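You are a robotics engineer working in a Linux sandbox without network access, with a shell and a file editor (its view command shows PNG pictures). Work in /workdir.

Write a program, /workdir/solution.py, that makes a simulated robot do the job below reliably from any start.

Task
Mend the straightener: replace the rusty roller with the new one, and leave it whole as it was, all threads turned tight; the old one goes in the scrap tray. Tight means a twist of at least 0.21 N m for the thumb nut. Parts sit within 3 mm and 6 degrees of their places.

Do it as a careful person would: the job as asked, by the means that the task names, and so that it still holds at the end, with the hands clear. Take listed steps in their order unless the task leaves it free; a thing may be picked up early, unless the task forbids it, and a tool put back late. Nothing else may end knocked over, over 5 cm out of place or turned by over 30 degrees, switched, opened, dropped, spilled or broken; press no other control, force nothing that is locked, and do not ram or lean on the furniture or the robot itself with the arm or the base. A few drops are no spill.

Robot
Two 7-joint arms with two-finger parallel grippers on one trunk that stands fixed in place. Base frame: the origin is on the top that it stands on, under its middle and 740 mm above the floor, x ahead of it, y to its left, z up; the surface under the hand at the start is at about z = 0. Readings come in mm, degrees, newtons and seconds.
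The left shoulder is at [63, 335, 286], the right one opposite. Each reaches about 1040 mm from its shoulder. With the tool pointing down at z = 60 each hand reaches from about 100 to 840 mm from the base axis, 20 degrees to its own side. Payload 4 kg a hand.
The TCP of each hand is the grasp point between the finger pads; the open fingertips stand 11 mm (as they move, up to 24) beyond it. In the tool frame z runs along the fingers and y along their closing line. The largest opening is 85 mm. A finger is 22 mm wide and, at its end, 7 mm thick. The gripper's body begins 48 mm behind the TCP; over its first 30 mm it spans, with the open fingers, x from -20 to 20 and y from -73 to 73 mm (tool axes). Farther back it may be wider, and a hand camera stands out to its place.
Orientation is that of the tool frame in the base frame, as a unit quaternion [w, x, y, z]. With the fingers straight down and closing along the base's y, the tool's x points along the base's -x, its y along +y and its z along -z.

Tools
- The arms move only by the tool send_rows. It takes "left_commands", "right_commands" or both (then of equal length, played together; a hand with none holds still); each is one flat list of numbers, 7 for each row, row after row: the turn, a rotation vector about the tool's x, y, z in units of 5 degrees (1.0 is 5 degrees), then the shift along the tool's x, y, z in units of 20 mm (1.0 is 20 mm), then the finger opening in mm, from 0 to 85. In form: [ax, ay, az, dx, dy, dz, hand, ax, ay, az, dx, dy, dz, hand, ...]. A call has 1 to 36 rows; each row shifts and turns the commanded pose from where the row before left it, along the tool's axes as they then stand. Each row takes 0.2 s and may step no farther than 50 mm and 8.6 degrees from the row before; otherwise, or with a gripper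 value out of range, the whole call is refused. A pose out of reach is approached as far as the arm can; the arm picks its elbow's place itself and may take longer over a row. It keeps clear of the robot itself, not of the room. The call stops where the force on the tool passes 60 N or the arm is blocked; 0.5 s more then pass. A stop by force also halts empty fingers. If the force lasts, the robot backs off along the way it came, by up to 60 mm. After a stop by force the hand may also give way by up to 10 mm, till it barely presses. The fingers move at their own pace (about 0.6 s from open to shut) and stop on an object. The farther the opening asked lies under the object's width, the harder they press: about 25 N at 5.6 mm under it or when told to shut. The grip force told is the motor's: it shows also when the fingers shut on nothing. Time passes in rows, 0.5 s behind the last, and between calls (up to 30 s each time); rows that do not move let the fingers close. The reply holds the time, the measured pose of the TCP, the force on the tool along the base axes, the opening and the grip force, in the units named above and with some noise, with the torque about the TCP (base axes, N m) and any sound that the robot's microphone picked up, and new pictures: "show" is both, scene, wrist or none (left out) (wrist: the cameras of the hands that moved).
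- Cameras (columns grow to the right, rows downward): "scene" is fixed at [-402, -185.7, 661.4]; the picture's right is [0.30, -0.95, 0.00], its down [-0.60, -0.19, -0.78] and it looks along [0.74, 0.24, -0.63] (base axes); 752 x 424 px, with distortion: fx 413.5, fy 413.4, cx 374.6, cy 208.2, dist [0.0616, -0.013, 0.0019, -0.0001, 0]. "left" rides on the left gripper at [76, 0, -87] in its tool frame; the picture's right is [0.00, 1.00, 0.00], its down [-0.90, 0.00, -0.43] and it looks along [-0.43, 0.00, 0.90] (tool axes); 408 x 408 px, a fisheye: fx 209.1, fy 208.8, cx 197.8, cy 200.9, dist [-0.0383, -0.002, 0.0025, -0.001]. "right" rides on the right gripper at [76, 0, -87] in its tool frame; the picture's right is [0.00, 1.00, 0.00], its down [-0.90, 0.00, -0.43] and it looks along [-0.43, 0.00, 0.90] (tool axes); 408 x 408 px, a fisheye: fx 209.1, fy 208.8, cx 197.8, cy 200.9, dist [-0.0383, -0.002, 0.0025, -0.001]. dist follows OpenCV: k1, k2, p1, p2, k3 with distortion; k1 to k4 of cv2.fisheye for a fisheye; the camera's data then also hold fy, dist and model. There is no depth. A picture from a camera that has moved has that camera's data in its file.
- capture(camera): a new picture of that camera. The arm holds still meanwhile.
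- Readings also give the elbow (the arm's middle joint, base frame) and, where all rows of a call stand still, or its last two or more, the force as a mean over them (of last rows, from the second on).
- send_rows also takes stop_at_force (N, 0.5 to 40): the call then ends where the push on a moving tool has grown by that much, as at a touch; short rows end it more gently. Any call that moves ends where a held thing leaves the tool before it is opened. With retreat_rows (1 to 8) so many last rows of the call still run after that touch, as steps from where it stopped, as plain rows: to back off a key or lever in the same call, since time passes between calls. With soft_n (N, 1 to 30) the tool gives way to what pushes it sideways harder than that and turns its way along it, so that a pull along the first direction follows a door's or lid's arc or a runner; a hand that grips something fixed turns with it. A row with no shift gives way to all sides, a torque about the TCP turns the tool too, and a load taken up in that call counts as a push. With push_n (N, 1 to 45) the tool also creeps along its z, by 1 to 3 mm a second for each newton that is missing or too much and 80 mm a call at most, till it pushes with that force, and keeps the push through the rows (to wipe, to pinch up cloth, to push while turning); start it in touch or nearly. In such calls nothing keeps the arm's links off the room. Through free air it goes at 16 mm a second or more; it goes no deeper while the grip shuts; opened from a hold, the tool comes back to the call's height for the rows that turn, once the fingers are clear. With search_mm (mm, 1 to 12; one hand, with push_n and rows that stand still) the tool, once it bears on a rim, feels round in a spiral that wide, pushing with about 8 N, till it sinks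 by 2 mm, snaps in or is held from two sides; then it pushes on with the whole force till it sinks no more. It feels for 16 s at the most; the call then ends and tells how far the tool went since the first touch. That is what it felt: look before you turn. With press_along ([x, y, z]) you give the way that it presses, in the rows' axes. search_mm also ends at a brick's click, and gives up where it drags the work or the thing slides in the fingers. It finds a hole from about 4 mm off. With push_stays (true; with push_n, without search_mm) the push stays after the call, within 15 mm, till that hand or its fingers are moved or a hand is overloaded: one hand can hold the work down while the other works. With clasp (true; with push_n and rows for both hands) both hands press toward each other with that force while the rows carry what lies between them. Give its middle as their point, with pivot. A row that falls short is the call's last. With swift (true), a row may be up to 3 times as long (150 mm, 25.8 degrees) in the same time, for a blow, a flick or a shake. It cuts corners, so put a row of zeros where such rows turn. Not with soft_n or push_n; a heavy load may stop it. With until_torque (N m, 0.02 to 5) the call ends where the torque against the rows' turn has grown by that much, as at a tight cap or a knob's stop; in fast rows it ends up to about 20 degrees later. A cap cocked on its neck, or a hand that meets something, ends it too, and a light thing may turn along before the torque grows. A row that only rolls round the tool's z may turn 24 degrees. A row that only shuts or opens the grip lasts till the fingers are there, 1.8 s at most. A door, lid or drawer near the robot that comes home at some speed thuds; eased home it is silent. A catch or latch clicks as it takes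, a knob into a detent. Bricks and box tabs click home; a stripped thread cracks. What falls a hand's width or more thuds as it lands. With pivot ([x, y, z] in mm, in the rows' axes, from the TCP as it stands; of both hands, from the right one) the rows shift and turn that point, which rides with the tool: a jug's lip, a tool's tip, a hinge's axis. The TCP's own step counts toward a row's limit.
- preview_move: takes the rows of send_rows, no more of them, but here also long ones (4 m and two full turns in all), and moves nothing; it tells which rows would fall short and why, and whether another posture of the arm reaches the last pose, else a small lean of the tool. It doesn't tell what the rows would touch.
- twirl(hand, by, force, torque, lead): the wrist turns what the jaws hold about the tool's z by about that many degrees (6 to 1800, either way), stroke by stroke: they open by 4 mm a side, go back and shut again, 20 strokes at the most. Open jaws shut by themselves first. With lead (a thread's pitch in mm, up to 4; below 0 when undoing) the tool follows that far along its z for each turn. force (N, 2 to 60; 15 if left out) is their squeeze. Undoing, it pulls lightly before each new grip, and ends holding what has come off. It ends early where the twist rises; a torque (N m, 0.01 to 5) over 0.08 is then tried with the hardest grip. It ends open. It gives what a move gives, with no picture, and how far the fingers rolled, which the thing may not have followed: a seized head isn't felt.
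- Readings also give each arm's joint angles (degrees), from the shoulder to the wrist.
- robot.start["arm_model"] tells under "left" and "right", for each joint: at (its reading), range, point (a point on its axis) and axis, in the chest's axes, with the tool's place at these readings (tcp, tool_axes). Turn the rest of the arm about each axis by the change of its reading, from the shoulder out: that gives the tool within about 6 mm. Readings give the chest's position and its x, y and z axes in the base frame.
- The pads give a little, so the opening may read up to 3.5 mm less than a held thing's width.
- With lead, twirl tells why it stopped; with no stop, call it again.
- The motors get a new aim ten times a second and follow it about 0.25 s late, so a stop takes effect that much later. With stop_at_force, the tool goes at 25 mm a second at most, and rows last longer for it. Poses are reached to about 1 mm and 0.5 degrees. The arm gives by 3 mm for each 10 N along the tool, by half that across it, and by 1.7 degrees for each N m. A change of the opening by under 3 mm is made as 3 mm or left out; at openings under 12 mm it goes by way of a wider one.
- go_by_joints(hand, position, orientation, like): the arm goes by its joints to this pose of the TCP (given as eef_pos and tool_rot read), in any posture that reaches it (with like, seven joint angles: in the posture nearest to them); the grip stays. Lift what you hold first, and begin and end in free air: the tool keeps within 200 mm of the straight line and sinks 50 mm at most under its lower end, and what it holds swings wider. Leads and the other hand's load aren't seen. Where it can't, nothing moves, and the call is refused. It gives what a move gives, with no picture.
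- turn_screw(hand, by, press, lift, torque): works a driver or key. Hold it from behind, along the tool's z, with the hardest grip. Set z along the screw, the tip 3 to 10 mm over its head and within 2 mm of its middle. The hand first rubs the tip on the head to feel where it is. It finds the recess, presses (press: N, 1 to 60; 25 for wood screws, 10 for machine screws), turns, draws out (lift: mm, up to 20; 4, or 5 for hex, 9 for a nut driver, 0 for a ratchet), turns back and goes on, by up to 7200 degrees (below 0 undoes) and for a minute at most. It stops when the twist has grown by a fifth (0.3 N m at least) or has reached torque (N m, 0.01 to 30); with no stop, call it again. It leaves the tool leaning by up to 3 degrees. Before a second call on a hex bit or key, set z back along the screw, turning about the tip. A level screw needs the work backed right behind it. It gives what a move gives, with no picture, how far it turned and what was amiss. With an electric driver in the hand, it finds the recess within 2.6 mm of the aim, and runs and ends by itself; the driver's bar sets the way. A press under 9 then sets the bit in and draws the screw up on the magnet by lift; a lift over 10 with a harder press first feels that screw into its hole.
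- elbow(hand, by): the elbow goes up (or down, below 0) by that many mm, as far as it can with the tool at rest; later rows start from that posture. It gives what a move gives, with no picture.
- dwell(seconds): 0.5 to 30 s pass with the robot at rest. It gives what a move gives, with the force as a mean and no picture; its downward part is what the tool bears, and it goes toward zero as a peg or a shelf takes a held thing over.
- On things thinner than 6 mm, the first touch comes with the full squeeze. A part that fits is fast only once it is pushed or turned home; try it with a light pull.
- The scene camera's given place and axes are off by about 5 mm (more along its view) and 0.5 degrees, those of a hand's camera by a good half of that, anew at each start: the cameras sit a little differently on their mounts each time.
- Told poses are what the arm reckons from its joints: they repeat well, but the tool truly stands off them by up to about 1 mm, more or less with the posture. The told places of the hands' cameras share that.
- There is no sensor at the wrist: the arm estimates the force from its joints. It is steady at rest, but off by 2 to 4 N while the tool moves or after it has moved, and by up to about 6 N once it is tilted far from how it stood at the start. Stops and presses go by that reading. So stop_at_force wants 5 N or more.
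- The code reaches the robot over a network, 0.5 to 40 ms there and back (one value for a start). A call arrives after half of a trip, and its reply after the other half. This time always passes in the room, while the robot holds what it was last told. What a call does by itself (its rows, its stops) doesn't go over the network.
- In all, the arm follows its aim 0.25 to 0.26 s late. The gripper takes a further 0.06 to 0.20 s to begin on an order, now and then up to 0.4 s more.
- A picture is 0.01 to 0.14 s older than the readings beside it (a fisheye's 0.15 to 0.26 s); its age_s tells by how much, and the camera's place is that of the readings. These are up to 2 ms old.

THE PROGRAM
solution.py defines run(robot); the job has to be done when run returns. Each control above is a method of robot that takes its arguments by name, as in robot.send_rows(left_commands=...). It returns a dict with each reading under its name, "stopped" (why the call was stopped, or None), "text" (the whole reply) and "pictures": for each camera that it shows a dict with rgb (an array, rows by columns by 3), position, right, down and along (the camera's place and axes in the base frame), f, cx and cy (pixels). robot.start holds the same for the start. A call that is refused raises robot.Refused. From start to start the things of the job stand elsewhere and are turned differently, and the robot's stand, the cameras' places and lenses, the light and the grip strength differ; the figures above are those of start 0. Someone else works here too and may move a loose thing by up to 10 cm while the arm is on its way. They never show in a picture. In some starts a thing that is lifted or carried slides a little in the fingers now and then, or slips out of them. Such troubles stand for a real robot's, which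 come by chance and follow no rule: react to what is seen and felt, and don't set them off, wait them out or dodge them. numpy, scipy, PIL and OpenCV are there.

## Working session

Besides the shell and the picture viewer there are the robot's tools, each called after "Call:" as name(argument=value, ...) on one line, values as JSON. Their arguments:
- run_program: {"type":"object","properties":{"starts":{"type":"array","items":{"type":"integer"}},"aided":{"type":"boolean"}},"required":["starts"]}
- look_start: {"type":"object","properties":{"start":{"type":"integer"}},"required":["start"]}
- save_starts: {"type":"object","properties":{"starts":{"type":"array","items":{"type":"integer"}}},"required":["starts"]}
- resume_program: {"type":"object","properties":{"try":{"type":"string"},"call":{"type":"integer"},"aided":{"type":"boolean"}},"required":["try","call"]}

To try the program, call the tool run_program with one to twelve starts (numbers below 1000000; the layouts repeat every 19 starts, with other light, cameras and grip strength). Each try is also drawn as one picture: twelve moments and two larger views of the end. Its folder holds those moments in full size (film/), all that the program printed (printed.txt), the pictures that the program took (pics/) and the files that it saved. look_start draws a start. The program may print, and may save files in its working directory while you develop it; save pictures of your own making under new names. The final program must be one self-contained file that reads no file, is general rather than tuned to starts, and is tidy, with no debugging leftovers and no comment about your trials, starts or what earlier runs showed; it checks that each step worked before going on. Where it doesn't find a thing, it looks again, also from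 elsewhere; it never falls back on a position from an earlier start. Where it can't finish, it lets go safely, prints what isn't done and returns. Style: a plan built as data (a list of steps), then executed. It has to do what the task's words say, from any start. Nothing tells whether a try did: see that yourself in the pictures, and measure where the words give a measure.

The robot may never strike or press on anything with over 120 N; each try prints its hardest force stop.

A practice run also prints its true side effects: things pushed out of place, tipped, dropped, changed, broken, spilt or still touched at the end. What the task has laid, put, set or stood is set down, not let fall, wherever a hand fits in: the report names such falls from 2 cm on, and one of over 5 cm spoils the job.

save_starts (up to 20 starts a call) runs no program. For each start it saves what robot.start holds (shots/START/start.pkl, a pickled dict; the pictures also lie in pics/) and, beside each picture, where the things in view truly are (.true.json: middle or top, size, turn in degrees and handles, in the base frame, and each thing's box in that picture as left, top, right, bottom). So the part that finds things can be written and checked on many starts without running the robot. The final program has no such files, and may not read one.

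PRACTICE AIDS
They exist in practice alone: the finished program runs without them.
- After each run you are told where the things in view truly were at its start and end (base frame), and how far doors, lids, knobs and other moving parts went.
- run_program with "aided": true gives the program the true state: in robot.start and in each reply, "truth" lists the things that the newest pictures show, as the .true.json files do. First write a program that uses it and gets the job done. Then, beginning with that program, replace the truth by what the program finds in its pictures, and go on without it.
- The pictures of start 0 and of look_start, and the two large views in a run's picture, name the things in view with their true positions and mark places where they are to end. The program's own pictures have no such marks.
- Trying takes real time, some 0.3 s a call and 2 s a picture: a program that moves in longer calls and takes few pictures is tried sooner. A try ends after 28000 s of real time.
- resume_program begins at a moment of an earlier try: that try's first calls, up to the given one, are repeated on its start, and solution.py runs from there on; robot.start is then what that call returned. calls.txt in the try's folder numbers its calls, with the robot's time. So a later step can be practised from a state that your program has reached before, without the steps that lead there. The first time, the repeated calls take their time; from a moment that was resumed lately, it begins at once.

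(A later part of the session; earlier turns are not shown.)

```bash
cd /workdir/dev && cat src/10_geometry.py src/30_vision.py src/40_finding.py
```

```text
"""Mend the strap straightener: swap its rusty roller for the new one.

The job is the list PLAN at the end of this file. Things are found by fitting
their outlines to the pictures, moves are tried first against a model of the
bench, and each step is checked by sight or touch before the next begins.
Lengths are in mm, angles in degrees, and a pose is a 4 x 4 matrix.
"""
import itertools
from dataclasses import dataclass
from functools import cached_property, lru_cache

import cv2
import numpy as np
from scipy.spatial.transform import Rotation


class Trouble(Exception):
    """Something did not work out; another attempt may."""


# ---------------------------------------------------------------- geometry

X, Y, Z = np.eye(3)
norm = np.linalg.norm


def wrap(degrees):
    return (degrees + 180.0) % 360.0 - 180.0


def unit(vectors):
    return vectors / (norm(vectors, axis=-1, keepdims=True) + 1e-12)


def pose(position=(0, 0, 0), rotation=np.eye(3)):
    result = np.eye(4)
    result[:3, :3], result[:3, 3] = rotation, position
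    return result


def shift(x=0.0, y=0.0, z=0.0):
    return pose((x, y, z))


def turn(axis, degrees):
    x, y, z = axis
    cross = np.array([[0, -z, y], [z, 0, -x], [-y, x, 0]])
    angle = np.radians(degrees)
    return pose(rotation=np.eye(3) + np.sin(angle) * cross + (1 - np.cos(angle)) * cross @ cross)


def motion(six):
    """The pose for a shift and a rotation vector."""
    return pose(six[:3], Rotation.from_rotvec(six[3:6], degrees=True).as_matrix())


def inverse(place):
    return pose(-place[:3, :3].T @ place[:3, 3], place[:3, :3].T)


def apply(place, points):
    return np.asarray(points, float) @ place[:3, :3].T + place[:3, 3]


def nudged(place, six):
    """The pose shifted along, and turned in place about, the base axes."""
    return pose(place[:3, 3] + six[:3], motion(six)[:3, :3] @ place[:3, :3])


def rotation_between(start, end):
    """The rotation vector from one pose to the other, in the first one's axes."""
    return Rotation.from_matrix(start[:3, :3].T @ end[:3, :3]).as_rotvec(degrees=True)


def straight_line(start, end, step, step_angle):
    """Evenly spaced poses that follow start and finish with end."""
    way, rotation = end[:3, 3] - start[:3, 3], rotation_between(start, end)
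    count = int(np.ceil(max(norm(way) / step, norm(rotation) / step_angle, 1)))
    return [pose(way * share) @ start @ motion([0, 0, 0, *rotation * share])
            for share in np.arange(1, count + 1) / count]


def bearing(vector):
    return np.degrees(np.arctan2(vector[1], vector[0]))


def slope(axis):
    """The angle between an axis and straight up."""
    return np.degrees(np.arccos(np.clip(axis[2], -1, 1)))


def apart(one, other):
    """The horizontal distance between two poses."""
    return norm(one[:2, 3] - other[:2, 3])


def grid(*ranges):
    return np.stack(np.meshgrid(*ranges, indexing="ij"), -1).reshape(-1, len(ranges)).astype(float)


def rosette(*rings):
    """Level offsets: none, then so many round each ring of (radius, count)."""
    return [0 * X] + [apply(turn(Z, 360 * number / count), radius * X)
                      for radius, count in rings for number in range(count)]


def spread(half, step):
    return np.linspace(-half, half, int(np.ceil(2 * half / step)) + 1)


class Body:
    """A union of boxes and cylinders: poses, half sizes and corner radii."""

    def __init__(self, poses=(), sizes=()):
        self.poses = np.reshape(poses, (-1, 4, 4)).astype(float)
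        self.sizes = np.reshape(sizes, (-1, 4)).astype(float)

    def __add__(self, other):
        return Body(np.concatenate([self.poses, other.poses]), np.concatenate([self.sizes, other.sizes]))

    def at(self, place):
        return Body(place @ self.poses, self.sizes)

    def distances(self, points):
        """Signed distances, a row for each solid and a column for each point."""
        local = (points[None] - self.poses[:, None, :3, 3]) @ self.poses[:, :3, :3]
        x, y, z = np.moveaxis(np.abs(local) - self.sizes[:, None, :3], -1, 0)
        radius = self.sizes[:, 3:]

        def corner(a, b):
            return np.sqrt(np.maximum(a, 0) ** 2 + np.maximum(b, 0) ** 2) + np.minimum(np.maximum(a, b), 0)

        return corner(corner(x + radius, y + radius) - radius, z)

    def distance(self, points, limit=60.0):
        """Each point's signed distance from the body, up to a limit."""
        middle = points.mean(0, keepdims=True)
        near = self.distances(middle)[:, 0] < norm(points - middle, axis=1).max() + limit
        return Body(self.poses[near], self.sizes[near]).distances(points).min(0, initial=limit)

    def hides(self, points, eye):
        """Which of the points the body hides from the eye."""
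        rays, length = unit(eye - points), norm(eye - points, axis=1)
        along = np.full(len(points), 1.0)
        hidden = np.zeros(len(points), bool)
        live = np.arange(len(points))
        while len(live):
            room = self.distance(points[live] + rays[live] * along[live, None])
            hidden[live] = room < -0.3
            along[live] += np.maximum(room, 1.0 + 0.03 * along[live])
            live = live[~hidden[live] & (along[live] < length[live] - 25)]
        return hidden

    def skin(self, step):
        """Points on the surface, about a step apart."""
        points = []
        for place, (*half, radius) in zip(self.poses, self.sizes):
            cells = grid(*(spread(h, step) for h in half))
            cells = cells[(np.abs(cells) > np.array(half) - 1e-6).any(1)]
            if radius:
                cells[:, :2] = unit(cells[:, :2]) * np.abs(cells[:, :2]).max(1, keepdims=True)
            points.append(apply(place, cells))
        return np.vstack(points)


def box(*ranges):
    low, high = np.sort(ranges, axis=1).T
    return Body(pose((low + high) / 2), [*(high - low) / 2, 0])


def post(radius, low, high, x=0.0, y=0.0):
    return Body(shift(x, y, (low + high) / 2), [radius, radius, (high - low) / 2, radius])


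def rod(start, end, radius):
    """A cylinder round a line, which overhangs both ends by most of its radius."""
    way = np.subtract(end, start, dtype=float)
    side = unit(np.cross(way, [0.3, 0.9, 0.1]))
    place = pose(start + way / 2, np.column_stack([side, np.cross(unit(way), side), unit(way)]))
    return Body(place, [radius, radius, norm(way) / 2 + 0.8 * radius, radius])
# ---------------------------------------------------------------- vision

# Colours as log(red / green) and log(blue / green) against the bench's, with their spreads.
COLOURS = {
    "bench": ((0.0, 0.0), (0.11, 0.11)),
    "black": ((0.15, -0.14), (0.24, 0.32)),
    "steel": ((0.12, -0.13), (0.22, 0.27)),
    "paper": ((0.16, -0.18), (0.12, 0.13)),
    "yellow": ((0.35, -1.15), (0.34, 0.8)),
    "rust": ((0.72, -0.5), (0.36, 0.42)),
    "red": ((0.85, -0.22), (0.52, 0.36)),
}


def likeness(colour, chroma):
    middle, width = COLOURS[colour]
    square = (((chroma - middle) / width) ** 2).sum(-1)
    return np.float32(1 / (1 + square * square * square))


class Picture:
    """One camera picture, with the pose of the camera and the bench's colour in it."""

    def __init__(self, data, bench, correction, robot):
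        self.lens, self.robot = data, robot
        self.told = pose(data["position"], np.column_stack([data["right"], data["down"], data["along"]]))
        self.camera = self.told @ correction
        self.rgb = cv2.GaussianBlur(np.asarray(data["rgb"], np.float32), (0, 0), 0.9)
        self.bench = self.bluest_ahead() if bench is None else bench

    @property
    def eye(self):
        return self.camera[:3, 3]

    def project(self, points):
        x, y, z = np.moveaxis((points - self.eye) @ self.camera[:3, :3], -1, 0)
        k = self.lens.get("dist", np.zeros(5))
        if self.lens.get("model") == "fisheye":
            off_axis = np.sqrt(x * x + y * y) + 1e-9
            angle = np.minimum(np.arctan2(off_axis, z), 1.5)
            scale = angle * np.polyval([*k[::-1], 1], angle * angle) / off_axis
            u, v = x * scale, y * scale
        else:
            a, b = np.clip([x / np.maximum(z, 1e-3), y / np.maximum(z, 1e-3)], -1.3, 1.3)
            square = a * a + b * b
            scale = np.polyval([k[4], k[1], k[0], 1], np.minimum(square, 1.7))
            u = a * scale + 2 * k[2] * a * b + k[3] * (square + 2 * a * a)
            v = b * scale + 2 * k[3] * a * b + k[2] * (square + 2 * b * b)
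        return np.stack([self.lens["cx"] + self.lens["f"] * u,
                         self.lens["cy"] + self.lens.get("fy", self.lens["f"]) * v], -1)

    def scale(self, points):
        """About how many pixels a mm takes up at the points."""
        return self.lens["f"] / norm(points - self.eye, axis=-1)

    @staticmethod
    def sample(image, pixels, interpolation=cv2.INTER_LINEAR):
        count = pixels.size // 2
        block = np.zeros((count // 256 + 1, 256, 2), np.float32)
        block.reshape(-1, 2)[:count] = pixels.reshape(-1, 2)
        values = cv2.remap(image, block, None, interpolation)
        return values.reshape(len(block) * 256, -1)[:count].reshape(pixels.shape[:-1] + image.shape[2:])

    def at(self, image, points):
        return self.sample(image, self.project(points))

    @cached_property
    def field(self):
        """1 inside the field of view, 0 outside."""
        rows, columns = np.indices(self.rgb.shape[:2])
        inside = np.zeros(self.rgb.shape[:2], np.float32)
        inside[3:-3, 3:-3] = 1
        if self.lens.get("model") == "fisheye":
            inside *= np.hypot(columns - self.lens["cx"], rows - self.lens["cy"]) < 1.03 * self.lens["f"]
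        return inside

    @cached_property
    def clear(self):
        """1 where the picture shows something other than the robot, else 0."""
        clear = self.field.copy()
        for place, size in zip(self.robot.poses, self.robot.sizes):
            points = Body(place, size).skin(40.0)
            points = points[unit(points - self.eye) @ self.camera[:3, 2] > 0.4]
            if len(points) > 2 and norm(points - self.eye, axis=1).min() > 25:
                cv2.fillConvexPoly(clear, cv2.convexHull(self.project(points).round().astype(np.int32)), 0)
        return clear

    @cached_property
    def chroma(self):
        logs = np.log(self.rgb + 4)
        return logs[..., ::2] - logs[..., 1:2]

    def bluest_ahead(self):
        """The colour of the bluest part of what lies before the robot, which is the bench."""
        points = grid(np.arange(100, 700, 15), spread(350, 15), [0])
        colours = self.at(self.chroma, points[self.at(self.clear, points) > 0.99])
        blueness = colours @ (-1, 1)
        return np.median(colours[blueness > np.percentile(blueness, 90) - 0.17], 0)

    def likeness(self, colour):
        """Near 1 where the picture has this colour, else near 0. "print" stands for sharp detail."""
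        if colour == "print":
            return cv2.dilate(np.float32(norm(self.edge_directions, axis=-1) > 0.8), np.ones((9, 9)))
        return likeness(colour, self.chroma - self.bench)

    @cached_property
    def gradients(self):
        """Colour gradients along the columns and the rows, in units of the grain."""
        across = cv2.Scharr(self.rgb, cv2.CV_32F, 1, 0)
        down = cv2.Scharr(self.rgb, cv2.CV_32F, 0, 1)
        grain = np.sqrt(np.percentile((across ** 2 + down ** 2).sum(-1)[self.field > 0], 35)) + 4
        return across / grain, down / grain

    @cached_property
    def edge_directions(self):
        """Cosine and sine of twice the edges' direction, fading where there is no edge."""
        across, down = self.gradients
        xx, yy, xy = (across ** 2).sum(-1), (down ** 2).sum(-1), (across * down).sum(-1)
        return np.dstack([xx - yy, 2 * xy]) * (self.field / (xx + yy + 4))[..., None]

    def shows(self, points, blockers=Body()):
        """Which points are in the field of view and not behind the robot or the blockers."""
        shown = self.at(self.field, points) > 0.99
        shown[shown] = ~(blockers + self.robot).hides(points[shown], self.eye)
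        return shown


class Outline:
    """The part of a thing's outline that a picture should show, were the thing at this place."""

    def __init__(self, picture, kind, place, blockers=Body()):
        points, _, face, other_face = np.moveaxis(kind.edges, 1, 0)
        sight = apply(inverse(place), picture.eye) - points
        edges = kind.edges[(face * sight).sum(1) * (other_face * sight).sum(1) < 0]
        shown = picture.shows(apply(place, edges[:, 0]), blockers + kind.body.at(place))
        self.picture, self.place, self.share = picture, place, shown.sum() / max(len(shown), 1)
        self.points, tangents, face, other_face = np.moveaxis(edges[shown], 1, 0)
        self.pixels, ahead, outside = picture.project(apply(place, [
            self.points, self.points + 0.3 * tangents, self.points + 0.3 * unit(face + other_face)]))
        normals = unit(ahead - self.pixels)[:, ::-1] * (1, -1)
        self.normals = normals * np.sign((normals * (outside - self.pixels)).sum(1, keepdims=True))

    def best_shift(self, shifts):
        """The shift at which the picture's edges best run along the outline, and how well they do."""
        if self.share < 0.2:
            return shifts[0], 0.0
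        u, v = self.normals.T
        found = self.picture.at(self.picture.edge_directions, apply(self.place, self.points) + shifts[:, None])
        scores = (found * np.column_stack([u * u - v * v, 2 * u * v])).sum(-1).mean(1)
        return shifts[scores.argmax()], scores.max() * min(1.0, self.share + 0.4)

    def edge_offsets(self, reach):
        """How many pixels outward the picture's edge lies at each point, and how clear it is (0 to 1)."""
        steps = np.arange(-reach - 0.5, reach + 0.75, 0.5)
        pixels = self.pixels[:, None] + steps[:, None] * self.normals[:, None]
        across, down = (Picture.sample(image, pixels, cv2.INTER_CUBIC) for image in self.picture.gradients)
        u, v = self.normals.T[..., None, None]
        steep, askew = norm(across * u + down * v, axis=-1), norm(across * v - down * u, axis=-1)
        before, middle, after = steep[:, :-2], steep[:, 1:-1], steep[:, 2:]
        peaks = np.maximum(middle - askew[:, 1:-1], 0) * (middle >= before) * (middle > after)
        best = np.arange(len(peaks)), (np.sqrt(peaks) * np.exp(-0.5 * (steps[1:-1] / reach) ** 2)).argmax(1)
        bend = np.maximum(2 * middle - before - after, 1e-6)
        fine = np.clip(0.25 * (after - before) / bend, -0.25, 0.25)
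        return steps[1:-1][best[1]] + fine[best], peaks[best] ** 4 / (peaks[best] ** 4 + 4)

    def quality(self):
        """The share of the outline that lies on an edge of the picture."""
        if self.share < 0.2:
            return 0.0
        offsets, clearness = self.edge_offsets(2.5)
        return float(np.mean(clearness / (1 + (offsets / 1.3) ** 4))) * min(1.0, self.share + 0.55)


def fit_outlines(kind, pictures, places_for, freedom, blockers=Body(), reaches=(4, 3, 2)):
    """The values for which places_for(values), one place a picture, lays the outline on the edges.

    freedom tells for each value how far it is expected to stray from zero.
    One more value takes up the swelling of bright things by blur.
    """
    freedom = np.append(freedom, 0.3)
    free = np.flatnonzero(freedom)
    values = np.zeros(len(freedom))
    for reach in reaches:
        outlines = [Outline(picture, kind, place, blockers)
                    for picture, place in zip(pictures, places_for(values[:-1]))]
        offsets, clearness = np.hstack([outline.edge_offsets(reach) for outline in outlines])

        def outward(trial):
            return trial[-1] + np.concatenate([
                ((line.picture.project(apply(place, line.points)) - line.pixels) * line.normals).sum(1)
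                for line, place in zip(outlines, places_for(trial[:-1]))])

        now = outward(values)
        slopes = np.column_stack([(outward(values + 0.01 * row) - now) / 0.01 for row in np.eye(len(values))[free]])
        stiffness = 1 / freedom[free] ** 2
        step = np.zeros(len(free))
        for scale in (reach, reach / 2, reach / 3, reach / 3):
            weights = clearness / (1 + ((offsets - now - slopes @ step) / scale) ** 2) ** 2
            step = np.linalg.solve(slopes.T * weights @ slopes + np.diag(stiffness),
                                   slopes.T @ (weights * (offsets - now)) - stiffness * values[free])
        values[free] += step
    return values[:-1]


def refine(kind, pictures, place, blockers=Body(), freedom=(5, 5, 0, 0, 0, 20), reaches=(4, 3, 2)):
    """A better place for a thing that is roughly known, and the quality of the fit."""
    values = fit_outlines(kind, pictures, lambda six: [nudged(place, six)] * len(pictures),
                          freedom, blockers, reaches)
    place = nudged(place, values)
    outlines = [Outline(picture, kind, place, blockers) for picture in pictures]
    return place, np.average([line.quality() for line in outlines], weights=[line.share + 1e-6 for line in outlines])


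def colour_match(kind, picture, place, blockers=Body()):
    """How well the picture has the thing's colour where the thing would be."""
    points = np.random.default_rng(0).permutation(kind.skin)[:400]
    points = points[picture.shows(apply(place, points), blockers + kind.body.at(place))]
    brass, match = points[:, 2] < kind.brass_foot, 0.0
    for colour, part in ((kind.colour, points[~brass]), ("yellow", points[brass])):
        if len(part) > 4:
            chroma = picture.at(picture.chroma, apply(place, 0.75 * part + 0.25 * part.mean(0)))
            match += likeness(colour, np.median(chroma, 0) - picture.bench) * len(part) / len(points)
    return match
# ---------------------------------------------------------------- finding things

CELL = 8.0
MAP_AXES = np.arange(-400, 1300, CELL), np.arange(-1000, 1000, CELL)
MAP_SHAPE = tuple(map(len, MAP_AXES))
MAP = grid(*MAP_AXES, [0])


def from_above(pictures, colour, height):
    """A map of one level: 1 where the pictures have this colour, -1 where another, 0 where unseen."""
    total, count = np.zeros(len(MAP), np.float32), np.zeros(len(MAP), np.float32)
    for picture in pictures:
        pixels = picture.project(MAP + height * Z)
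        seen = picture.sample(picture.clear, pixels)
        total += seen * (2 * picture.sample(picture.likeness(colour), pixels) - 1)
        count += seen
    return (total / np.maximum(count, 1)).reshape(MAP_SHAPE)


def match_pattern(pictures, pattern, level):
    """The place at which a pattern of (colour, weight, points) best fits the pictures."""
    yaws = np.arange(0, 360, 5)
    scores = np.zeros((len(yaws), *MAP_SHAPE), np.float32)
    for colour, weight, points in pattern:
        for height in set(points[:, 2]):
            layer = from_above(pictures, colour, level + height) * weight / len(points)
            for score, yaw in zip(scores, yaws):
                for offset in apply(turn(Z, yaw), points[points[:, 2] == height]):
                    score += np.roll(layer, -np.round(offset[:2] / CELL).astype(int), (0, 1))
    best_yaw, cell = divmod(scores.argmax(), len(MAP))
    return pose(MAP[cell] + level * Z) @ turn(Z, yaws[best_yaw])


def flat_pattern(colour, half_x, half_y, height):
    around = rectangle(half_x + 16, half_y + 16, 25)
    return [(colour, 1.0, grid(spread(half_x - 6, 25), spread(half_y - 6, 25), [height])),
            (colour, -0.5, np.column_stack([around, np.full(len(around), height)]))]


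PATTERNS = {
    PLATE: flat_pattern("yellow", 128, 38, 6),
    TRAY: flat_pattern("red", 65, 55, 20),
    LEAFLET: [("paper", 1.0, apply(SHEET, grid(spread(200, 40), [-136, -50, 50, 136], [0]))),
              ("paper", -0.3, apply(SHEET, grid([-238, -222, 222, 238], [-136, -50, 50], [0]))),
              ("print", 0.7, apply(SHEET, grid(spread(160, 40), [-100, -50, 50, 120], [0]))),
              ("bench", 0.6, grid(spread(200, 50), [-110, -125], [0]))],
}


def surest(findings):
    return max(findings, key=lambda finding: finding[1])


def find_large(kind, pictures, level, blockers=Body()):
    """Where the plate, the tray or the leaflet most likely is, and how sure that is (0 to 1)."""
    guess = match_pattern(pictures, PATTERNS[kind], level)
    place, _ = surest(refine(kind, pictures, guess @ turn(Z, spin), blockers, (5, 5, 0, 0, 0, 3), (6, 5, 3))
                      for spin in kind.spins)
    own = [refine(kind, [picture], place, blockers, (4, 4, 4, 0, 0, 1), (6, 3, 2)) for picture in pictures]
    return place, max(quality * colour_match(kind, picture, fitted, blockers)
                      for picture, (fitted, quality) in zip(pictures, own))


def find_askew(kind, pictures, place, blockers):
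    """How a thing lies that may lean on something at about this place, and how sure that is (0 to 1)."""
    reaches = (12, 9, 6, 4, 3, 2) if kind is PLATE else (5, 4, 3, 2)
    return surest(refine(kind, pictures, shift(z=rise) @ place, blockers, (8, 8, 15, 20, 20, 20), reaches)
                  for rise in np.array([-1, 0, 1, 2]) * kind.height / 2)


def bench_outline(pictures, level):
    """The convex polygon round the robot's feet and what is seen of the bench."""
    seen = np.uint8(np.max([from_above([picture], "bench", level) for picture in pictures], 0) > 0.3)
    seen = cv2.morphologyEx(seen, cv2.MORPH_OPEN, np.ones((5, 5)))
    _, labels = cv2.connectedComponents(cv2.dilate(seen, np.ones((13, 13))))
    main = labels == np.bincount(labels[seen > 0], minlength=1).argmax()
    points = np.vstack([MAP[(main & (seen > 0)).ravel(), :2], [(-60, 0), (0, -390), (0, 390)]])
    return cv2.convexHull(np.float32(points))[:, 0].astype(float)


def depth_inside(polygon, points):
    """How far each point lies inside a convex polygon, seen from above."""
    inward = unit(np.roll(polygon, -1, 0) - polygon)[:, ::-1] * (-1, 1)
    return (points[:, :2] @ inward.T - (polygon * inward).sum(1)).min(1)


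def find_near(kind, picture, place, blockers, reach=12.0):
    """Where a thing is that should be within reach of this place, and how sure that is (0 to 1)."""
    shifts = grid(spread(reach, 1.5), spread(reach, 1.5), [0])
    found = []
    for spin in kind.spins:
        guess = place @ turn(Z, spin)
        offset, _ = Outline(picture, kind, guess, blockers).best_shift(shifts)
        found.append(refine(kind, [picture], pose(offset) @ guess, blockers, reaches=(3, 2, 2)))
    place, quality = surest(found)
    return place, quality * (0.6 + 0.4 * colour_match(kind, picture, place, blockers))


def can_lie(kind, place, blockers, level):
    """Whether there is room for the thing at this place, and something under its middle."""
    points = apply(place, kind.skin)
    under = np.array([[*points.mean(0)[:2], points[:, 2].min() - 2.5]])
    borne = under[0, 2] < level or blockers.distance(under)[0] < 0
    return borne and blockers.distance(0.7 * points + 0.3 * points.mean(0)).min() > 0


def guesses_in(picture, kind, places, blockers, level):
    """The few best matches of a thing's outline, for each way up, within 20 mm of any of these places."""
    places = np.reshape(places, (-1, 4, 4))
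    middles = places[:, :3] @ (0, 0, kind.height / 2, 1)
    detail = picture.at(picture.likeness("print") * picture.clear,
                        middles[:, None] + grid([-14, 0, 14], [-14, 0, 14], [0]))
    large_enough = picture.scale(middles) * kind.width > np.where(places[:, 2, 2] > 0.99, 9, 17)
    shifts = grid(spread(20, 2.5), spread(20, 2.5), [0])
    matches = {}
    for place in places[large_enough & (detail.max(1) > 0.5)]:
        offset, score = Outline(picture, kind, place, blockers).best_shift(shifts)
        guess = pose(offset) @ place
        if score > 0.3 and can_lie(kind, guess, blockers, level):
            score *= Outline(picture, kind, guess, blockers).share
            matches.setdefault(round(slope(place[:3, 2])), []).append((guess, score))
    for group in matches.values():
        yield from (guess for guess, _ in sorted(group, key=lambda match: -match[1])[:4])


def judge(kind, pictures, guess, blockers):
    """Where near the guess the pictures show a small part, and how sure they are together (0 to 1)."""
    scales = np.array([picture.scale(guess[:3, 3]) for picture in pictures])
    slacks = 4 + 5 / scales
    found = [find_near(kind, picture, guess, blockers, slack) for picture, slack in zip(pictures, slacks)]
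    sures, strays = np.transpose([(sure, apart(place, guess)) for place, sure in found])
    shares = np.array([Outline(picture, kind, guess, blockers).share for picture in pictures])
    weights = (scales * shares) ** 2
    votes = weights * sures / (1 + (strays / slacks) ** 6) / (weights.sum() + (4 / kind.width) ** 2)
    return found[votes.argmax()][0], votes.sum() * min(1.0, shares.max() + 0.2)


def find_small(kind, pictures, guesses, blockers):
    """The best of these guesses at a small part's place, and how sure it is (0 to 1)."""
    best = None, 0.0
    for guess in guesses:
        best = surest([best, judge(kind, pictures, guess, blockers)])
        if best[1] > 0.8:
            break
    return best
```

```bash
cd /workdir/dev && cat src/25_arm.py src/50_hand.py src/60_bench.py
```

```text
# ---------------------------------------------------------------- kinematics

def pointing_down(position, azimuth, tilt=0.0):
    """A tool pose with the camera on the side of the azimuth; a tilt swings the fingers that way."""
    return pose(position) @ turn(Z, azimuth) @ turn(X, 180) @ turn(Y, tilt)


def way_out(tool):
    """The way in which the tool draws back: straight up if it is nearly upright, else along its fingers."""
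    return Z if slope(-tool[:3, 2]) < 12 else -tool[:3, 2]


def backed_off(tool, distance):
    return pose(distance * way_out(tool)) @ tool


def turned(tool, axis, degrees):
    """The tool carried round the upright line through a place."""
    return pose(axis[:3, 3]) @ turn(Z, degrees) @ pose(-axis[:3, 3]) @ tool


def turning(tool, axis, degrees):
    """The steps of such a turn, slow enough for the wrist to make it without swinging the elbow."""
    count = int(np.ceil(abs(degrees) / 8.0))
    return [turned(tool, axis, degrees * done / count) for done in range(1, count + 1)]


class Arm:
    """The joints of one arm."""

    def __init__(self, start, side):
        model = start["arm_model"][side]
        chest = pose(start["chest position"], np.transpose(start["chest axes"]))
        self.rest, self.limits = np.array(model["at"]), np.array(model["range"])
        self.points = apply(chest, model["point"])
        self.axes = unit(np.array(model["axis"]) @ chest[:3, :3].T)
        self.tool = chest @ pose(model["tcp"], Rotation.from_matrix(np.transpose(model["tool_axes"])).as_matrix())
        self.foot = self.points[0] * (1, 1, 0)
        self.column = post(51, -20, 335, *self.foot[:2])

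    def posture(self, joints):
        """A point on each joint's axis, those axes, and the pose of the tool."""
        moved, points, axes = np.eye(4), [], []
        for point, axis, angle in zip(self.points, self.axes, joints - self.rest):
            points.append(moved[:3, :3] @ point + moved[:3, 3])
            axes.append(moved[:3, :3] @ axis)
            step = turn(axis, angle)
            step[:3, 3] = point - step[:3, :3] @ point
            moved = moved @ step
        return np.array(points), np.array(axes), moved @ self.tool

    def solve(self, tool):
        """The joint angles that reach this tool pose with the elbow up, or None."""
        wrist = apply(tool @ inverse(self.tool), self.points[5])
        if not 200 < norm((wrist - self.foot)[:2]) or norm(wrist - self.points[1]) > 745:
            return None
        joints = np.array([bearing(wrist - self.foot) * self.axes[0, 2], 30, 0, 100, 0, 50, 0])
        _, axes, reached = self.posture(joints)
        joints[6] = bearing([reached[:3, 0] @ tool[:3, 0], np.cross(reached[:3, 0], tool[:3, 0]) @ axes[6]])
        free = [0, 1, 3, 4, 5, 6]
        for _ in range(15):
            points, axes, reached = self.posture(joints)
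            error = np.concatenate([(tool - reached)[:3, 3] / 300,
                                    reached[:3, :3] @ np.radians(rotation_between(reached, tool))])
            if norm(error) < 2e-3:
                joints = wrap(joints)
                within = (joints > self.limits[:, 0] + 5) & (joints < self.limits[:, 1] - 5)
                return joints if within.all() and joints[3] > 16 else None
            jacobian = np.hstack([np.cross(axes, reached[:3, 3] - points) / 300, axes])[free]
            step = np.linalg.solve(jacobian @ jacobian.T + 1e-3 * np.eye(6), jacobian @ error)
            joints[free] += np.degrees(step * min(1, 0.5 / np.abs(step).max()))
        return None

    def links(self, joints):
        """Points along the upper arm and the forearm."""
        shoulder, elbow, wrist = self.posture(joints)[0][[1, 3, 5]]
        return np.vstack([np.linspace(shoulder, elbow, 12)[4:], np.linspace(elbow, wrist, 9)])

    def body(self, joints, opening):
        points, _, tool = self.posture(joints)
        return (self.column + rod(points[1], points[3], 52) + rod(points[3], points[5], 48)
                + rod(points[5], points[6], 40) + gripper(round(opening))[0].at(tool))
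# ---------------------------------------------------------------- the hands

class Hand:
    """One arm with its gripper: what it was last told, what it reads and what it holds."""

    def __init__(self, robot, side, readings):
        self.robot, self.side, self.readings = robot, side, readings
        self.arm = Arm(robot.start, side)
        self.aim = self.commanded = self.tool
        self.opening = 85.0
        self.held, self.grip = None, None   # a thing, and its pose in the tool frame
        self.parked = False
        self.knocks = 0

    def read(self, name):
        return np.array(self.readings[f"{self.side}_{name}"], float)

    @property
    def tool(self):
        return pose(self.read("eef_pos"), Rotation.from_quat(np.roll(self.read("tool_rot"), -1)).as_matrix())

    @property
    def gap(self):
        return float(self.read("finger_gap"))

    @property
    def twist(self):
        """The clockwise twist, seen from above, that the tool exerts (N m, with an unknown offset)."""
        return self.read("ft_torque")[2]

    @property
    def joints(self):
        return self.read("joint angles")

    @property
    def body(self):
        return self.arm.body(self.joints, self.gap)

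    def note(self, reply, aim):
        """Take in the reply to a move towards this aim; return why it stopped, if it did."""
        self.readings.update(reply)
        short = any("out of reach" in key for key in reply)
        self.aim = aim
        if reply["stopped"] or short:
            self.aim = self.commanded = self.tool
        if self.held:
            self.held.place = self.tool @ self.grip
            if self.gap < self.opening + 2.5 or "left the tool" in str(reply["stopped"]):
                thing, self.held = self.held, None
                thing.went_missing()
                raise Trouble(f"the {thing.name} slipped out of the fingers")
        if "left the tool" in str(reply["stopped"]):
            raise Trouble(f"the {self.side} hand has lost its hold")
        if short and norm(self.tool[:3, 3] - aim[:3, 3]) > 5:
            raise Trouble(f"the {self.side} arm fell short of its aim")
        return reply["stopped"]

    def row_to(self, target):
        """The next row. The robot takes whole tenths of a mm, so each row makes up for the last one's rounding."""
        six = np.round([*(inverse(self.commanded) @ target)[:3, 3], *rotation_between(self.commanded, target)], 1)
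        self.commanded = self.commanded @ motion(six)
        return [*six[3:] / 5, *six[:3] / 20, self.opening]

    def follow(self, steps, **limits):
        """Play steps, each a tool pose or an opening; return whether one of the limits ended them."""
        for first in range(0, len(steps), 36):
            rows, start, aim = [], self.aim, self.aim
            for step in steps[first:first + 36]:
                if np.ndim(step) == 0:
                    self.opening, step = float(step), aim
                rows += self.row_to(step)
                aim = step
            commands = {f"{self.side}_commands": np.round(rows, 5).tolist()}
            stopped = self.note(self.robot.send_rows(**commands, **limits), aim)
            if stopped and not limits:
                self.recoil(start)
            if stopped:
                return True
        return False

    def recoil(self, start):
        """Draw back from something that was met unawares on the way from the start."""
        self.knocks += 1
        self.follow(straight_line(self.aim, start, 15, 4)[:3], stop_at_force=40)
        raise Trouble(f"the {self.side} arm met something")

    def move(self, target):
        if not np.allclose(target, self.aim, atol=0.002):
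            self.follow(straight_line(self.aim, target, 30, 8))

    def set_opening(self, opening):
        if opening != self.opening:
            self.follow([opening])

    def let_go(self, kind):
        self.follow([kind.opening, *straight_line(self.aim, backed_off(self.aim, kind.lift), 15, 2)])

    def feel(self, target, force, beyond=0.0, slow=4.0):
        """Go down to the target and so far beyond it, or till something pushes back.

        The last stretch is slow. Returns how far short of the target the touch came, or None.
        """
        above = (self.aim - target)[:3, 3] @ way_out(target)
        self.move(backed_off(target, above))
        near = backed_off(target, min(slow, above))
        steps = straight_line(self.aim, near, 5, 2) + straight_line(near, backed_off(target, -beyond), 1.8, 2)
        stopped = self.follow(steps, stop_at_force=force)
        short = (self.tool - target)[:3, 3] @ way_out(target)
        if not stopped and short + beyond < 3:
            return None
        self.aim = self.commanded = backed_off(target, short)
        return short

    def swing(self, target, joints, splits=3):
        """Go to the target by the joints and end in this posture, in shorter legs if the robot refuses."""
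        start, orientation = self.aim, np.roll(Rotation.from_matrix(target[:3, :3]).as_quat(), 1)
        try:
            reply = self.robot.go_by_joints(hand=self.side, position=target[:3, 3].tolist(),
                                            orientation=orientation.tolist(), like=joints.tolist())
        except self.robot.Refused:
            if splits:
                halfway = (self.joints + joints) / 2
                self.swing(self.arm.posture(halfway)[2], halfway, splits - 1)
                self.swing(target, joints, splits - 1)
            else:
                self.move(target)
        else:
            self.commanded = target
            if self.note(reply, target):
                self.recoil(start)

    def rest(self, seconds=0.5):
        self.note(self.robot.dwell(seconds=seconds), self.aim)
# ---------------------------------------------------------------- planning

ANY_SPIN = range(0, 360, 15)
UPRIGHT = (0, -8, 8)
ANY_TILT = (*UPRIGHT, 15, -15, 30, -30, 45, -45, 90, -90, 135, -135, 180)


def holding(place, grip, azimuth):
    """The tool pose at this azimuth that has an upright round part at this place."""
    tool = pose(place[:3, 3]) @ inverse(grip)
    return turned(tool, place, azimuth - bearing(tool[:3, 0]))


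class Bench:
    """What is known of the bench and the things on it, and the planning of moves among them."""

    def __init__(self, hands):
        self.hands = hands      # the one that works on the straightener comes first
        self.level = -4.0
        self.outline = None
        self.frame = None       # the pose of the straightener
        self.stacks = PINS      # the pins whose rollers and collars stay on
        self.reserved = Body()  # room that is kept free for the plate
        self.shunned = Body()   # places that turned out not to be free
        kinds = {"first nut": NUT, "second nut": NUT, "first washer": WASHER, "second washer": WASHER,
                 "plate": PLATE, "collar": COLLAR, "rusty roller": RUSTY_ROLLER, "new roller": NEW_ROLLER,
                 "tray": TRAY, "leaflet": LEAFLET}
        self.things = {name: Thing(name, kind) for name, kind in kinds.items()}

    def other(self, hand):
        return self.hands[hand is self.hands[0]]

    def solids(self, *but):
        """Everything known but the arms and the things named."""
        body = MAST
        if self.frame is not None:
            stacks = [post(20, BASE_TOP, ROLLER_TOP, *pin) + post(13, ROLLER_TOP, PLATE_SEAT - 0.5, *pin)
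                      for pin in self.stacks]
            body += sum(stacks, FRAME).at(self.frame)
        return sum((thing.kind.body.at(thing.place) for thing in self.things.values()
                    if not thing.lost and thing not in but), body)

    def twin_lines(self, thing, eye):
        """The lines of sight from an eye to the thing's like, which must not be taken for it."""
        middles = [apply(each.place, each.kind.height / 2 * Z) for each in self.things.values()
                   if each.kind is thing.kind and each is not thing and not each.lost]
        return sum((rod(middle, (middle + eye) / 2, 6) for middle in middles), Body())

    def obstacles(self, *but):
        """The solids, with margins round the mast and the leaflet, and the columns that the arms stand on."""
        body = sum((hand.arm.column for hand in self.hands), self.solids(*but) + MAST_MARGIN)
        leaflet = self.things["leaflet"]
        if not leaflet.lost:
            body += Body(LEAFLET.body.poses, LEAFLET.body.sizes + (12, 12, 12, 0)).at(leaflet.place)
        return body

    def stands(self, thing):
        """Whether the thing stands upright on the bench itself."""
        return thing.place[2, 3] < self.level + 2 and slope(thing.place[:3, 2]) < 4

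    def resting_places(self, thing):
        """Poses, 40 mm apart, in which a lost thing may lie."""
        cells = grid(*(axis[::5] for axis in MAP_AXES), [self.level])
        cells = cells[depth_inside(self.outline, cells) > -20]
        if not thing.fallen:
            return [pose(cell) for cell in cells]
        spots, solids = list(cells), self.solids(thing)
        for place, size in zip(solids.poses, solids.sizes):
            top = place[2, 3] + size[2] - self.level
            if 2 < top < STUD_TOP and size[0] * size[1] >= 400:
                spots += list(cells[Body(place, size).distance(cells + top * Z) < 28] + top * Z)
        return [pose(spot) @ attitude for spot in spots for attitude in thing.kind.attitudes]

    def room(self, tool, opening, obstacles):
        """How many mm the gripper has to spare at this pose."""
        _, fingers, rest = gripper(round(opening))
        fingers, rest = apply(tool, fingers), apply(tool, rest)
        if fingers[:, 2].min() < self.level - 1:
            return -1.0
        wrist = apply(tool, np.outer([-70, -125, -215, -309], Z))[:, :2]
        guard = min((norm(wrist - hand.arm.foot[:2], axis=1) - (108, 115, 115, 115)).min() for hand in self.hands)
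        wall = min(depth_inside(self.outline, rest).min() - 15, depth_inside(self.outline, wrist).min() - 70)
        wall -= 20 * sum(hand.knocks for hand in self.hands)
        return min(obstacles.distance(fingers).min() + 0.5, obstacles.distance(rest).min() - 4, guard,
                   rest[:, 2].min() - self.level - 4, wall)

    def arm_fits(self, hand, tool, obstacles):
        joints = hand.arm.solve(tool)
        return joints is not None and obstacles.distance(hand.arm.links(joints)).min() > 55

    def best_pose(self, hand, tools, opening, obstacles, lift=0.0, spare=0.0):
        """Of these tool poses the one with room round it and an easy wrist, or None."""
        options = []
        for tool in tools:
            room = min(self.room(backed_off(tool, back), opening, obstacles) for back in {lift / 6, lift / 2, lift})
            twist = abs(wrap(bearing(tool[:3, 0]) - bearing(tool[:3, 3] - hand.arm.foot)))
            if room > spare and self.room(tool, opening, obstacles) > 0:
                far_room = obstacles.distance(apply(tool, gripper(round(opening))[2])).min()
                options.append((min(room, 6) + 0.3 * min(far_room, 25) - 0.02 * twist, tool))
        for _, tool in sorted(options, key=lambda option: -option[0]):
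            if all(self.arm_fits(hand, backed_off(tool, back), obstacles) for back in {0, lift}):
                return tool
        return None

    def stance(self, hand, thing, place, grip, spare=0.0):
        """The best tool pose at which the hand, with this grip, has the thing at this place, or None."""
        spins = (0,) if thing.kind is PLATE else ANY_SPIN
        tools = [place @ turn(Z, spin) @ inverse(grip) for spin in spins]
        askew = min(abs(tool[2, 1]) for tool in tools) + 0.1
        tools = [tool for tool in tools if slope(-tool[:3, 2]) < 50 and abs(tool[2, 1]) < askew]
        return self.best_pose(hand, tools, thing.kind.opening, self.obstacles(thing), thing.kind.lift, spare)

    def holds(self, thing, place, tilts):
        """The hands and grips that can have the thing at this place, under their (cost, tilt, spin)."""
        found = {}
        for (rank, hand), tilt in itertools.product(enumerate(self.hands), tilts):
            for spin in (0, 180) if thing.kind is PLATE else (0,):
                grip = thing.kind.grip(tilt) @ turn(Z, spin)
                if abs(tilt) <= thing.kind.lean and self.stance(hand, thing, place, grip, spare=1) is not None:
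                    found[abs(tilt) + 35 * rank, tilt, spin] = hand, grip
        return found

    def makeshift_holds(self, thing):
        """A hold for a small part in a tight place: from any side, however it lies."""
        kind, obstacles = thing.kind, self.obstacles(thing)
        foot = shift(*apply(thing.place, kind.height / 2 * Z)[:2], apply(thing.place, kind.skin)[:, 2].min())
        tools = [foot @ turn(Z, spin) @ inverse(grip) for spin in range(0, 360, 10) for grip in kind.makeshift_grips]
        tools = [tool for tool in tools if self.room(tool, kind.opening, obstacles) > 1]
        for hand in self.hands:
            tool = self.best_pose(hand, tools, kind.opening, obstacles, kind.lift, spare=1)
            if tool is not None:
                return {"makeshift": (hand, inverse(tool) @ thing.place)}
        return {}

    def crowd(self, thing):
        """What a thing that is set down has to keep away from."""
        crowd = self.obstacles(thing) + self.shunned + (Body() if thing.kind is PLATE else self.reserved)
        crowd += box((-230, 230), (0, 500), (0, 100)).at(self.things["leaflet"].place)
        for each in self.things.values():
            if each.kind.width and not (each is thing or each.lost or each.seated):
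                crowd += post(36, self.level, self.level + 30, *each.place[:2, 3])
        return crowd

    def free_spot(self, thing, holds):
        """A free place near the thing and ahead of the mast, at which each of the hands and grips works.

        A grip that leans too far to stand the thing up lays it where a straighter one can take it.
        """
        kind, crowd = thing.kind, self.crowd(thing)
        spots = MAP[(depth_inside(self.outline, MAP) > 90) & (MAP[:, 0] > 140)][::3] + self.level * Z
        cost = norm(spots - thing.place[:3, 3], axis=1)
        for hand, _ in holds:
            cost += 3 * np.maximum(np.abs(norm(spots - hand.arm.foot, axis=1) - 490) - 150, 0)
        spots = spots[np.argsort(cost)[:2500]]
        spots = spots[crowd.distance(spots + 10 * Z) > 45]

        lean = slope(-holds[0][1][:3, 2])
        straighter = [tilt for tilt in ANY_TILT if abs(tilt) < max(lean, 90) - 20]
        as_it_lies = min((0, *kind.tumbles), key=lambda angle: abs(angle - slope(thing.place[:3, 2])))
        for angle in sorted({90 * int((lean + 30) // 90), as_it_lies}):
            yaws = range(0, 360, 45) if angle else (0, 20, -20, 45, -45, 90, -90) if kind is PLATE else (0,)
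            for spot, yaw in itertools.product(spots, yaws):
                place = pose(spot) @ turn(Z, bearing(thing.place[:3, 0]) + yaw) @ kind.resting(angle)
                points = apply(place, kind.skin[::3])
                if (crowd.distance(points).min() > 30 and crowd.distance(points + 90 * Z).min() > 20
                        and depth_inside(self.outline, points).min() > 70
                        and all(self.stance(hand, thing, place, grip, spare=5) is not None for hand, grip in holds)
                        and (not angle or self.holds(thing, place, straighter))):
                    return place
        raise Trouble(f"there is no free place for the {thing.name}")

    def stroke(self, hand, nut, grip):
        """The azimuths of the tool between which the hand, with this grip, can turn the nut on its stud."""
        obstacles = self.obstacles(nut)
        outward = bearing(nut.seat[:3, 3] - hand.arm.foot)
        twists = np.arange(-160, 161, 5)
        tools = [holding(nut.seat, grip, outward + twist) for twist in twists]
        free = [self.room(tool, NUT.opening, obstacles) > 1 for tool in tools]
        spans = [(low, high) for low in range(len(twists)) for high in range(low, min(low + 41, len(twists)))
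                 if all(free[low:high + 1])]
        low, high = max(spans, key=lambda span: np.ptp(span) - 0.001 * abs(twists[list(span)].sum()), default=(0, 0))
        if not self.arm_fits(hand, tools[(low + high) // 2], obstacles):
            high = low
        return outward + twists[low], outward + twists[high]

    def best_turner(self, hand, nut):
        """The tilt at which the hand turns the nut best, and the length of its strokes then."""
        sweeps = {tilt: np.ptp(self.stroke(hand, nut, NUT.grip(tilt))) for tilt in UPRIGHT}
        return max(sweeps.items(), key=lambda option: option[1] * (0.6 if option[0] else 1.0))

    def viewpoint(self, hand, point, height, azimuths=ANY_SPIN):
        """A pose from which the hand's camera sees the point, as nearly from above as may be, or None."""
        obstacles = self.obstacles(hand.held)
        distance = norm((point - hand.arm.foot)[:2])
        outward = unit((point - hand.arm.foot) * (1, 1, 0))
        over = hand.arm.foot + outward * np.clip(distance, 300, 700 - 0.3 * height)
        for rise in (0, 80, 160):
            tools = [pointing_down(over + (self.level + height + rise) * Z, azimuth) for azimuth in azimuths]
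            tool = self.best_pose(hand, tools, hand.opening, obstacles, spare=10)
            if tool is not None:
                return tool
        return None

    def parking(self, hand, targets):
        """High poses over the bench, first those farthest from the other arm's way to the targets."""
        lanes = np.vstack([np.linspace(self.other(hand).arm.foot, target, 12)[:, :2] for target in targets])
        obstacles, options = self.obstacles(), []
        for azimuth in range(-150, 151, 10):
            tool = pointing_down(apply(turn(Z, azimuth), (400, 0, 500)) + hand.arm.foot, azimuth, 10)
            away = min(norm(lanes - tool[:2, 3], axis=1).min(), 450)
            swing = abs(azimuth - bearing(hand.aim[:3, 3] - hand.arm.foot))
            if (depth_inside(self.outline, tool[None, :3, 3])[0] > 90
                    and self.room(tool, hand.opening, obstacles) > 20 and self.arm_fits(hand, tool, obstacles)):
                options.append((away - 0.7 * swing, tool))
        return [tool for _, tool in sorted(options, key=lambda option: -option[0])]

    def route(self, hand, target):
        """A clear way to the target, or None: straight out to one pose, by the joints to another, and straight in."""
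        obstacles = self.obstacles(hand.held) + self.other(hand).body

        def room_at(tool):
            lowest = gripper(round(hand.gap))[1]
            room = self.room(tool, hand.gap, obstacles)
            if hand.held:
                lowest = apply(hand.grip, hand.held.kind.skin)
                room = min(room, obstacles.distance(apply(tool, lowest)).min())
            return min(room, apply(tool, lowest)[:, 2].min() - self.level - 22)

        def line_is_clear(start, end):
            least = min(room_at(start) - 1, 3)
            return all(room_at(tool) > least for tool in straight_line(start, end, 12, 5))

        def swing_is_clear(start, end):
            first = hand.joints if np.allclose(start, hand.aim) else hand.arm.solve(start)
            last = hand.arm.solve(end)
            ends = [(each[:3, 3], room_at(each) - 2) for each in (start, end)]
            for joints in np.linspace(first, last, int(np.abs(last - first).max() / 1.5) + 3)[1:-1]:
                tool = hand.arm.posture(joints)[2]
                least = min(15, *(room + 0.15 * norm(tool[:3, 3] - position) for position, room in ends))
                if room_at(tool) < least or obstacles.distance(hand.arm.links(joints)).min() < 52:
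                    return False
            return True

        def gate(tool, height, ample):
            rise = max(height - tool[2, 3], 0) * Z
            options = [pose(rise + aside) @ tool for aside in rosette((45, 8), (90, 12), (150, 12))]
            for option in sorted(options, key=lambda each: 0.03 * apart(each, tool) - min(room_at(each), ample)):
                here = tool is hand.aim and np.allclose(option, tool)
                if here or self.arm_fits(hand, option, obstacles) and line_is_clear(tool, option):
                    return option
            return None

        for ample, height in itertools.product((18, 50), (0, 100, 130, 160, 200, 260, 340, 420)):
            start, end = (gate(tool, self.level + height, ample) for tool in (hand.aim, target))
            if start is not None and end is not None and swing_is_clear(start, end):
                return start, end
        return None
```

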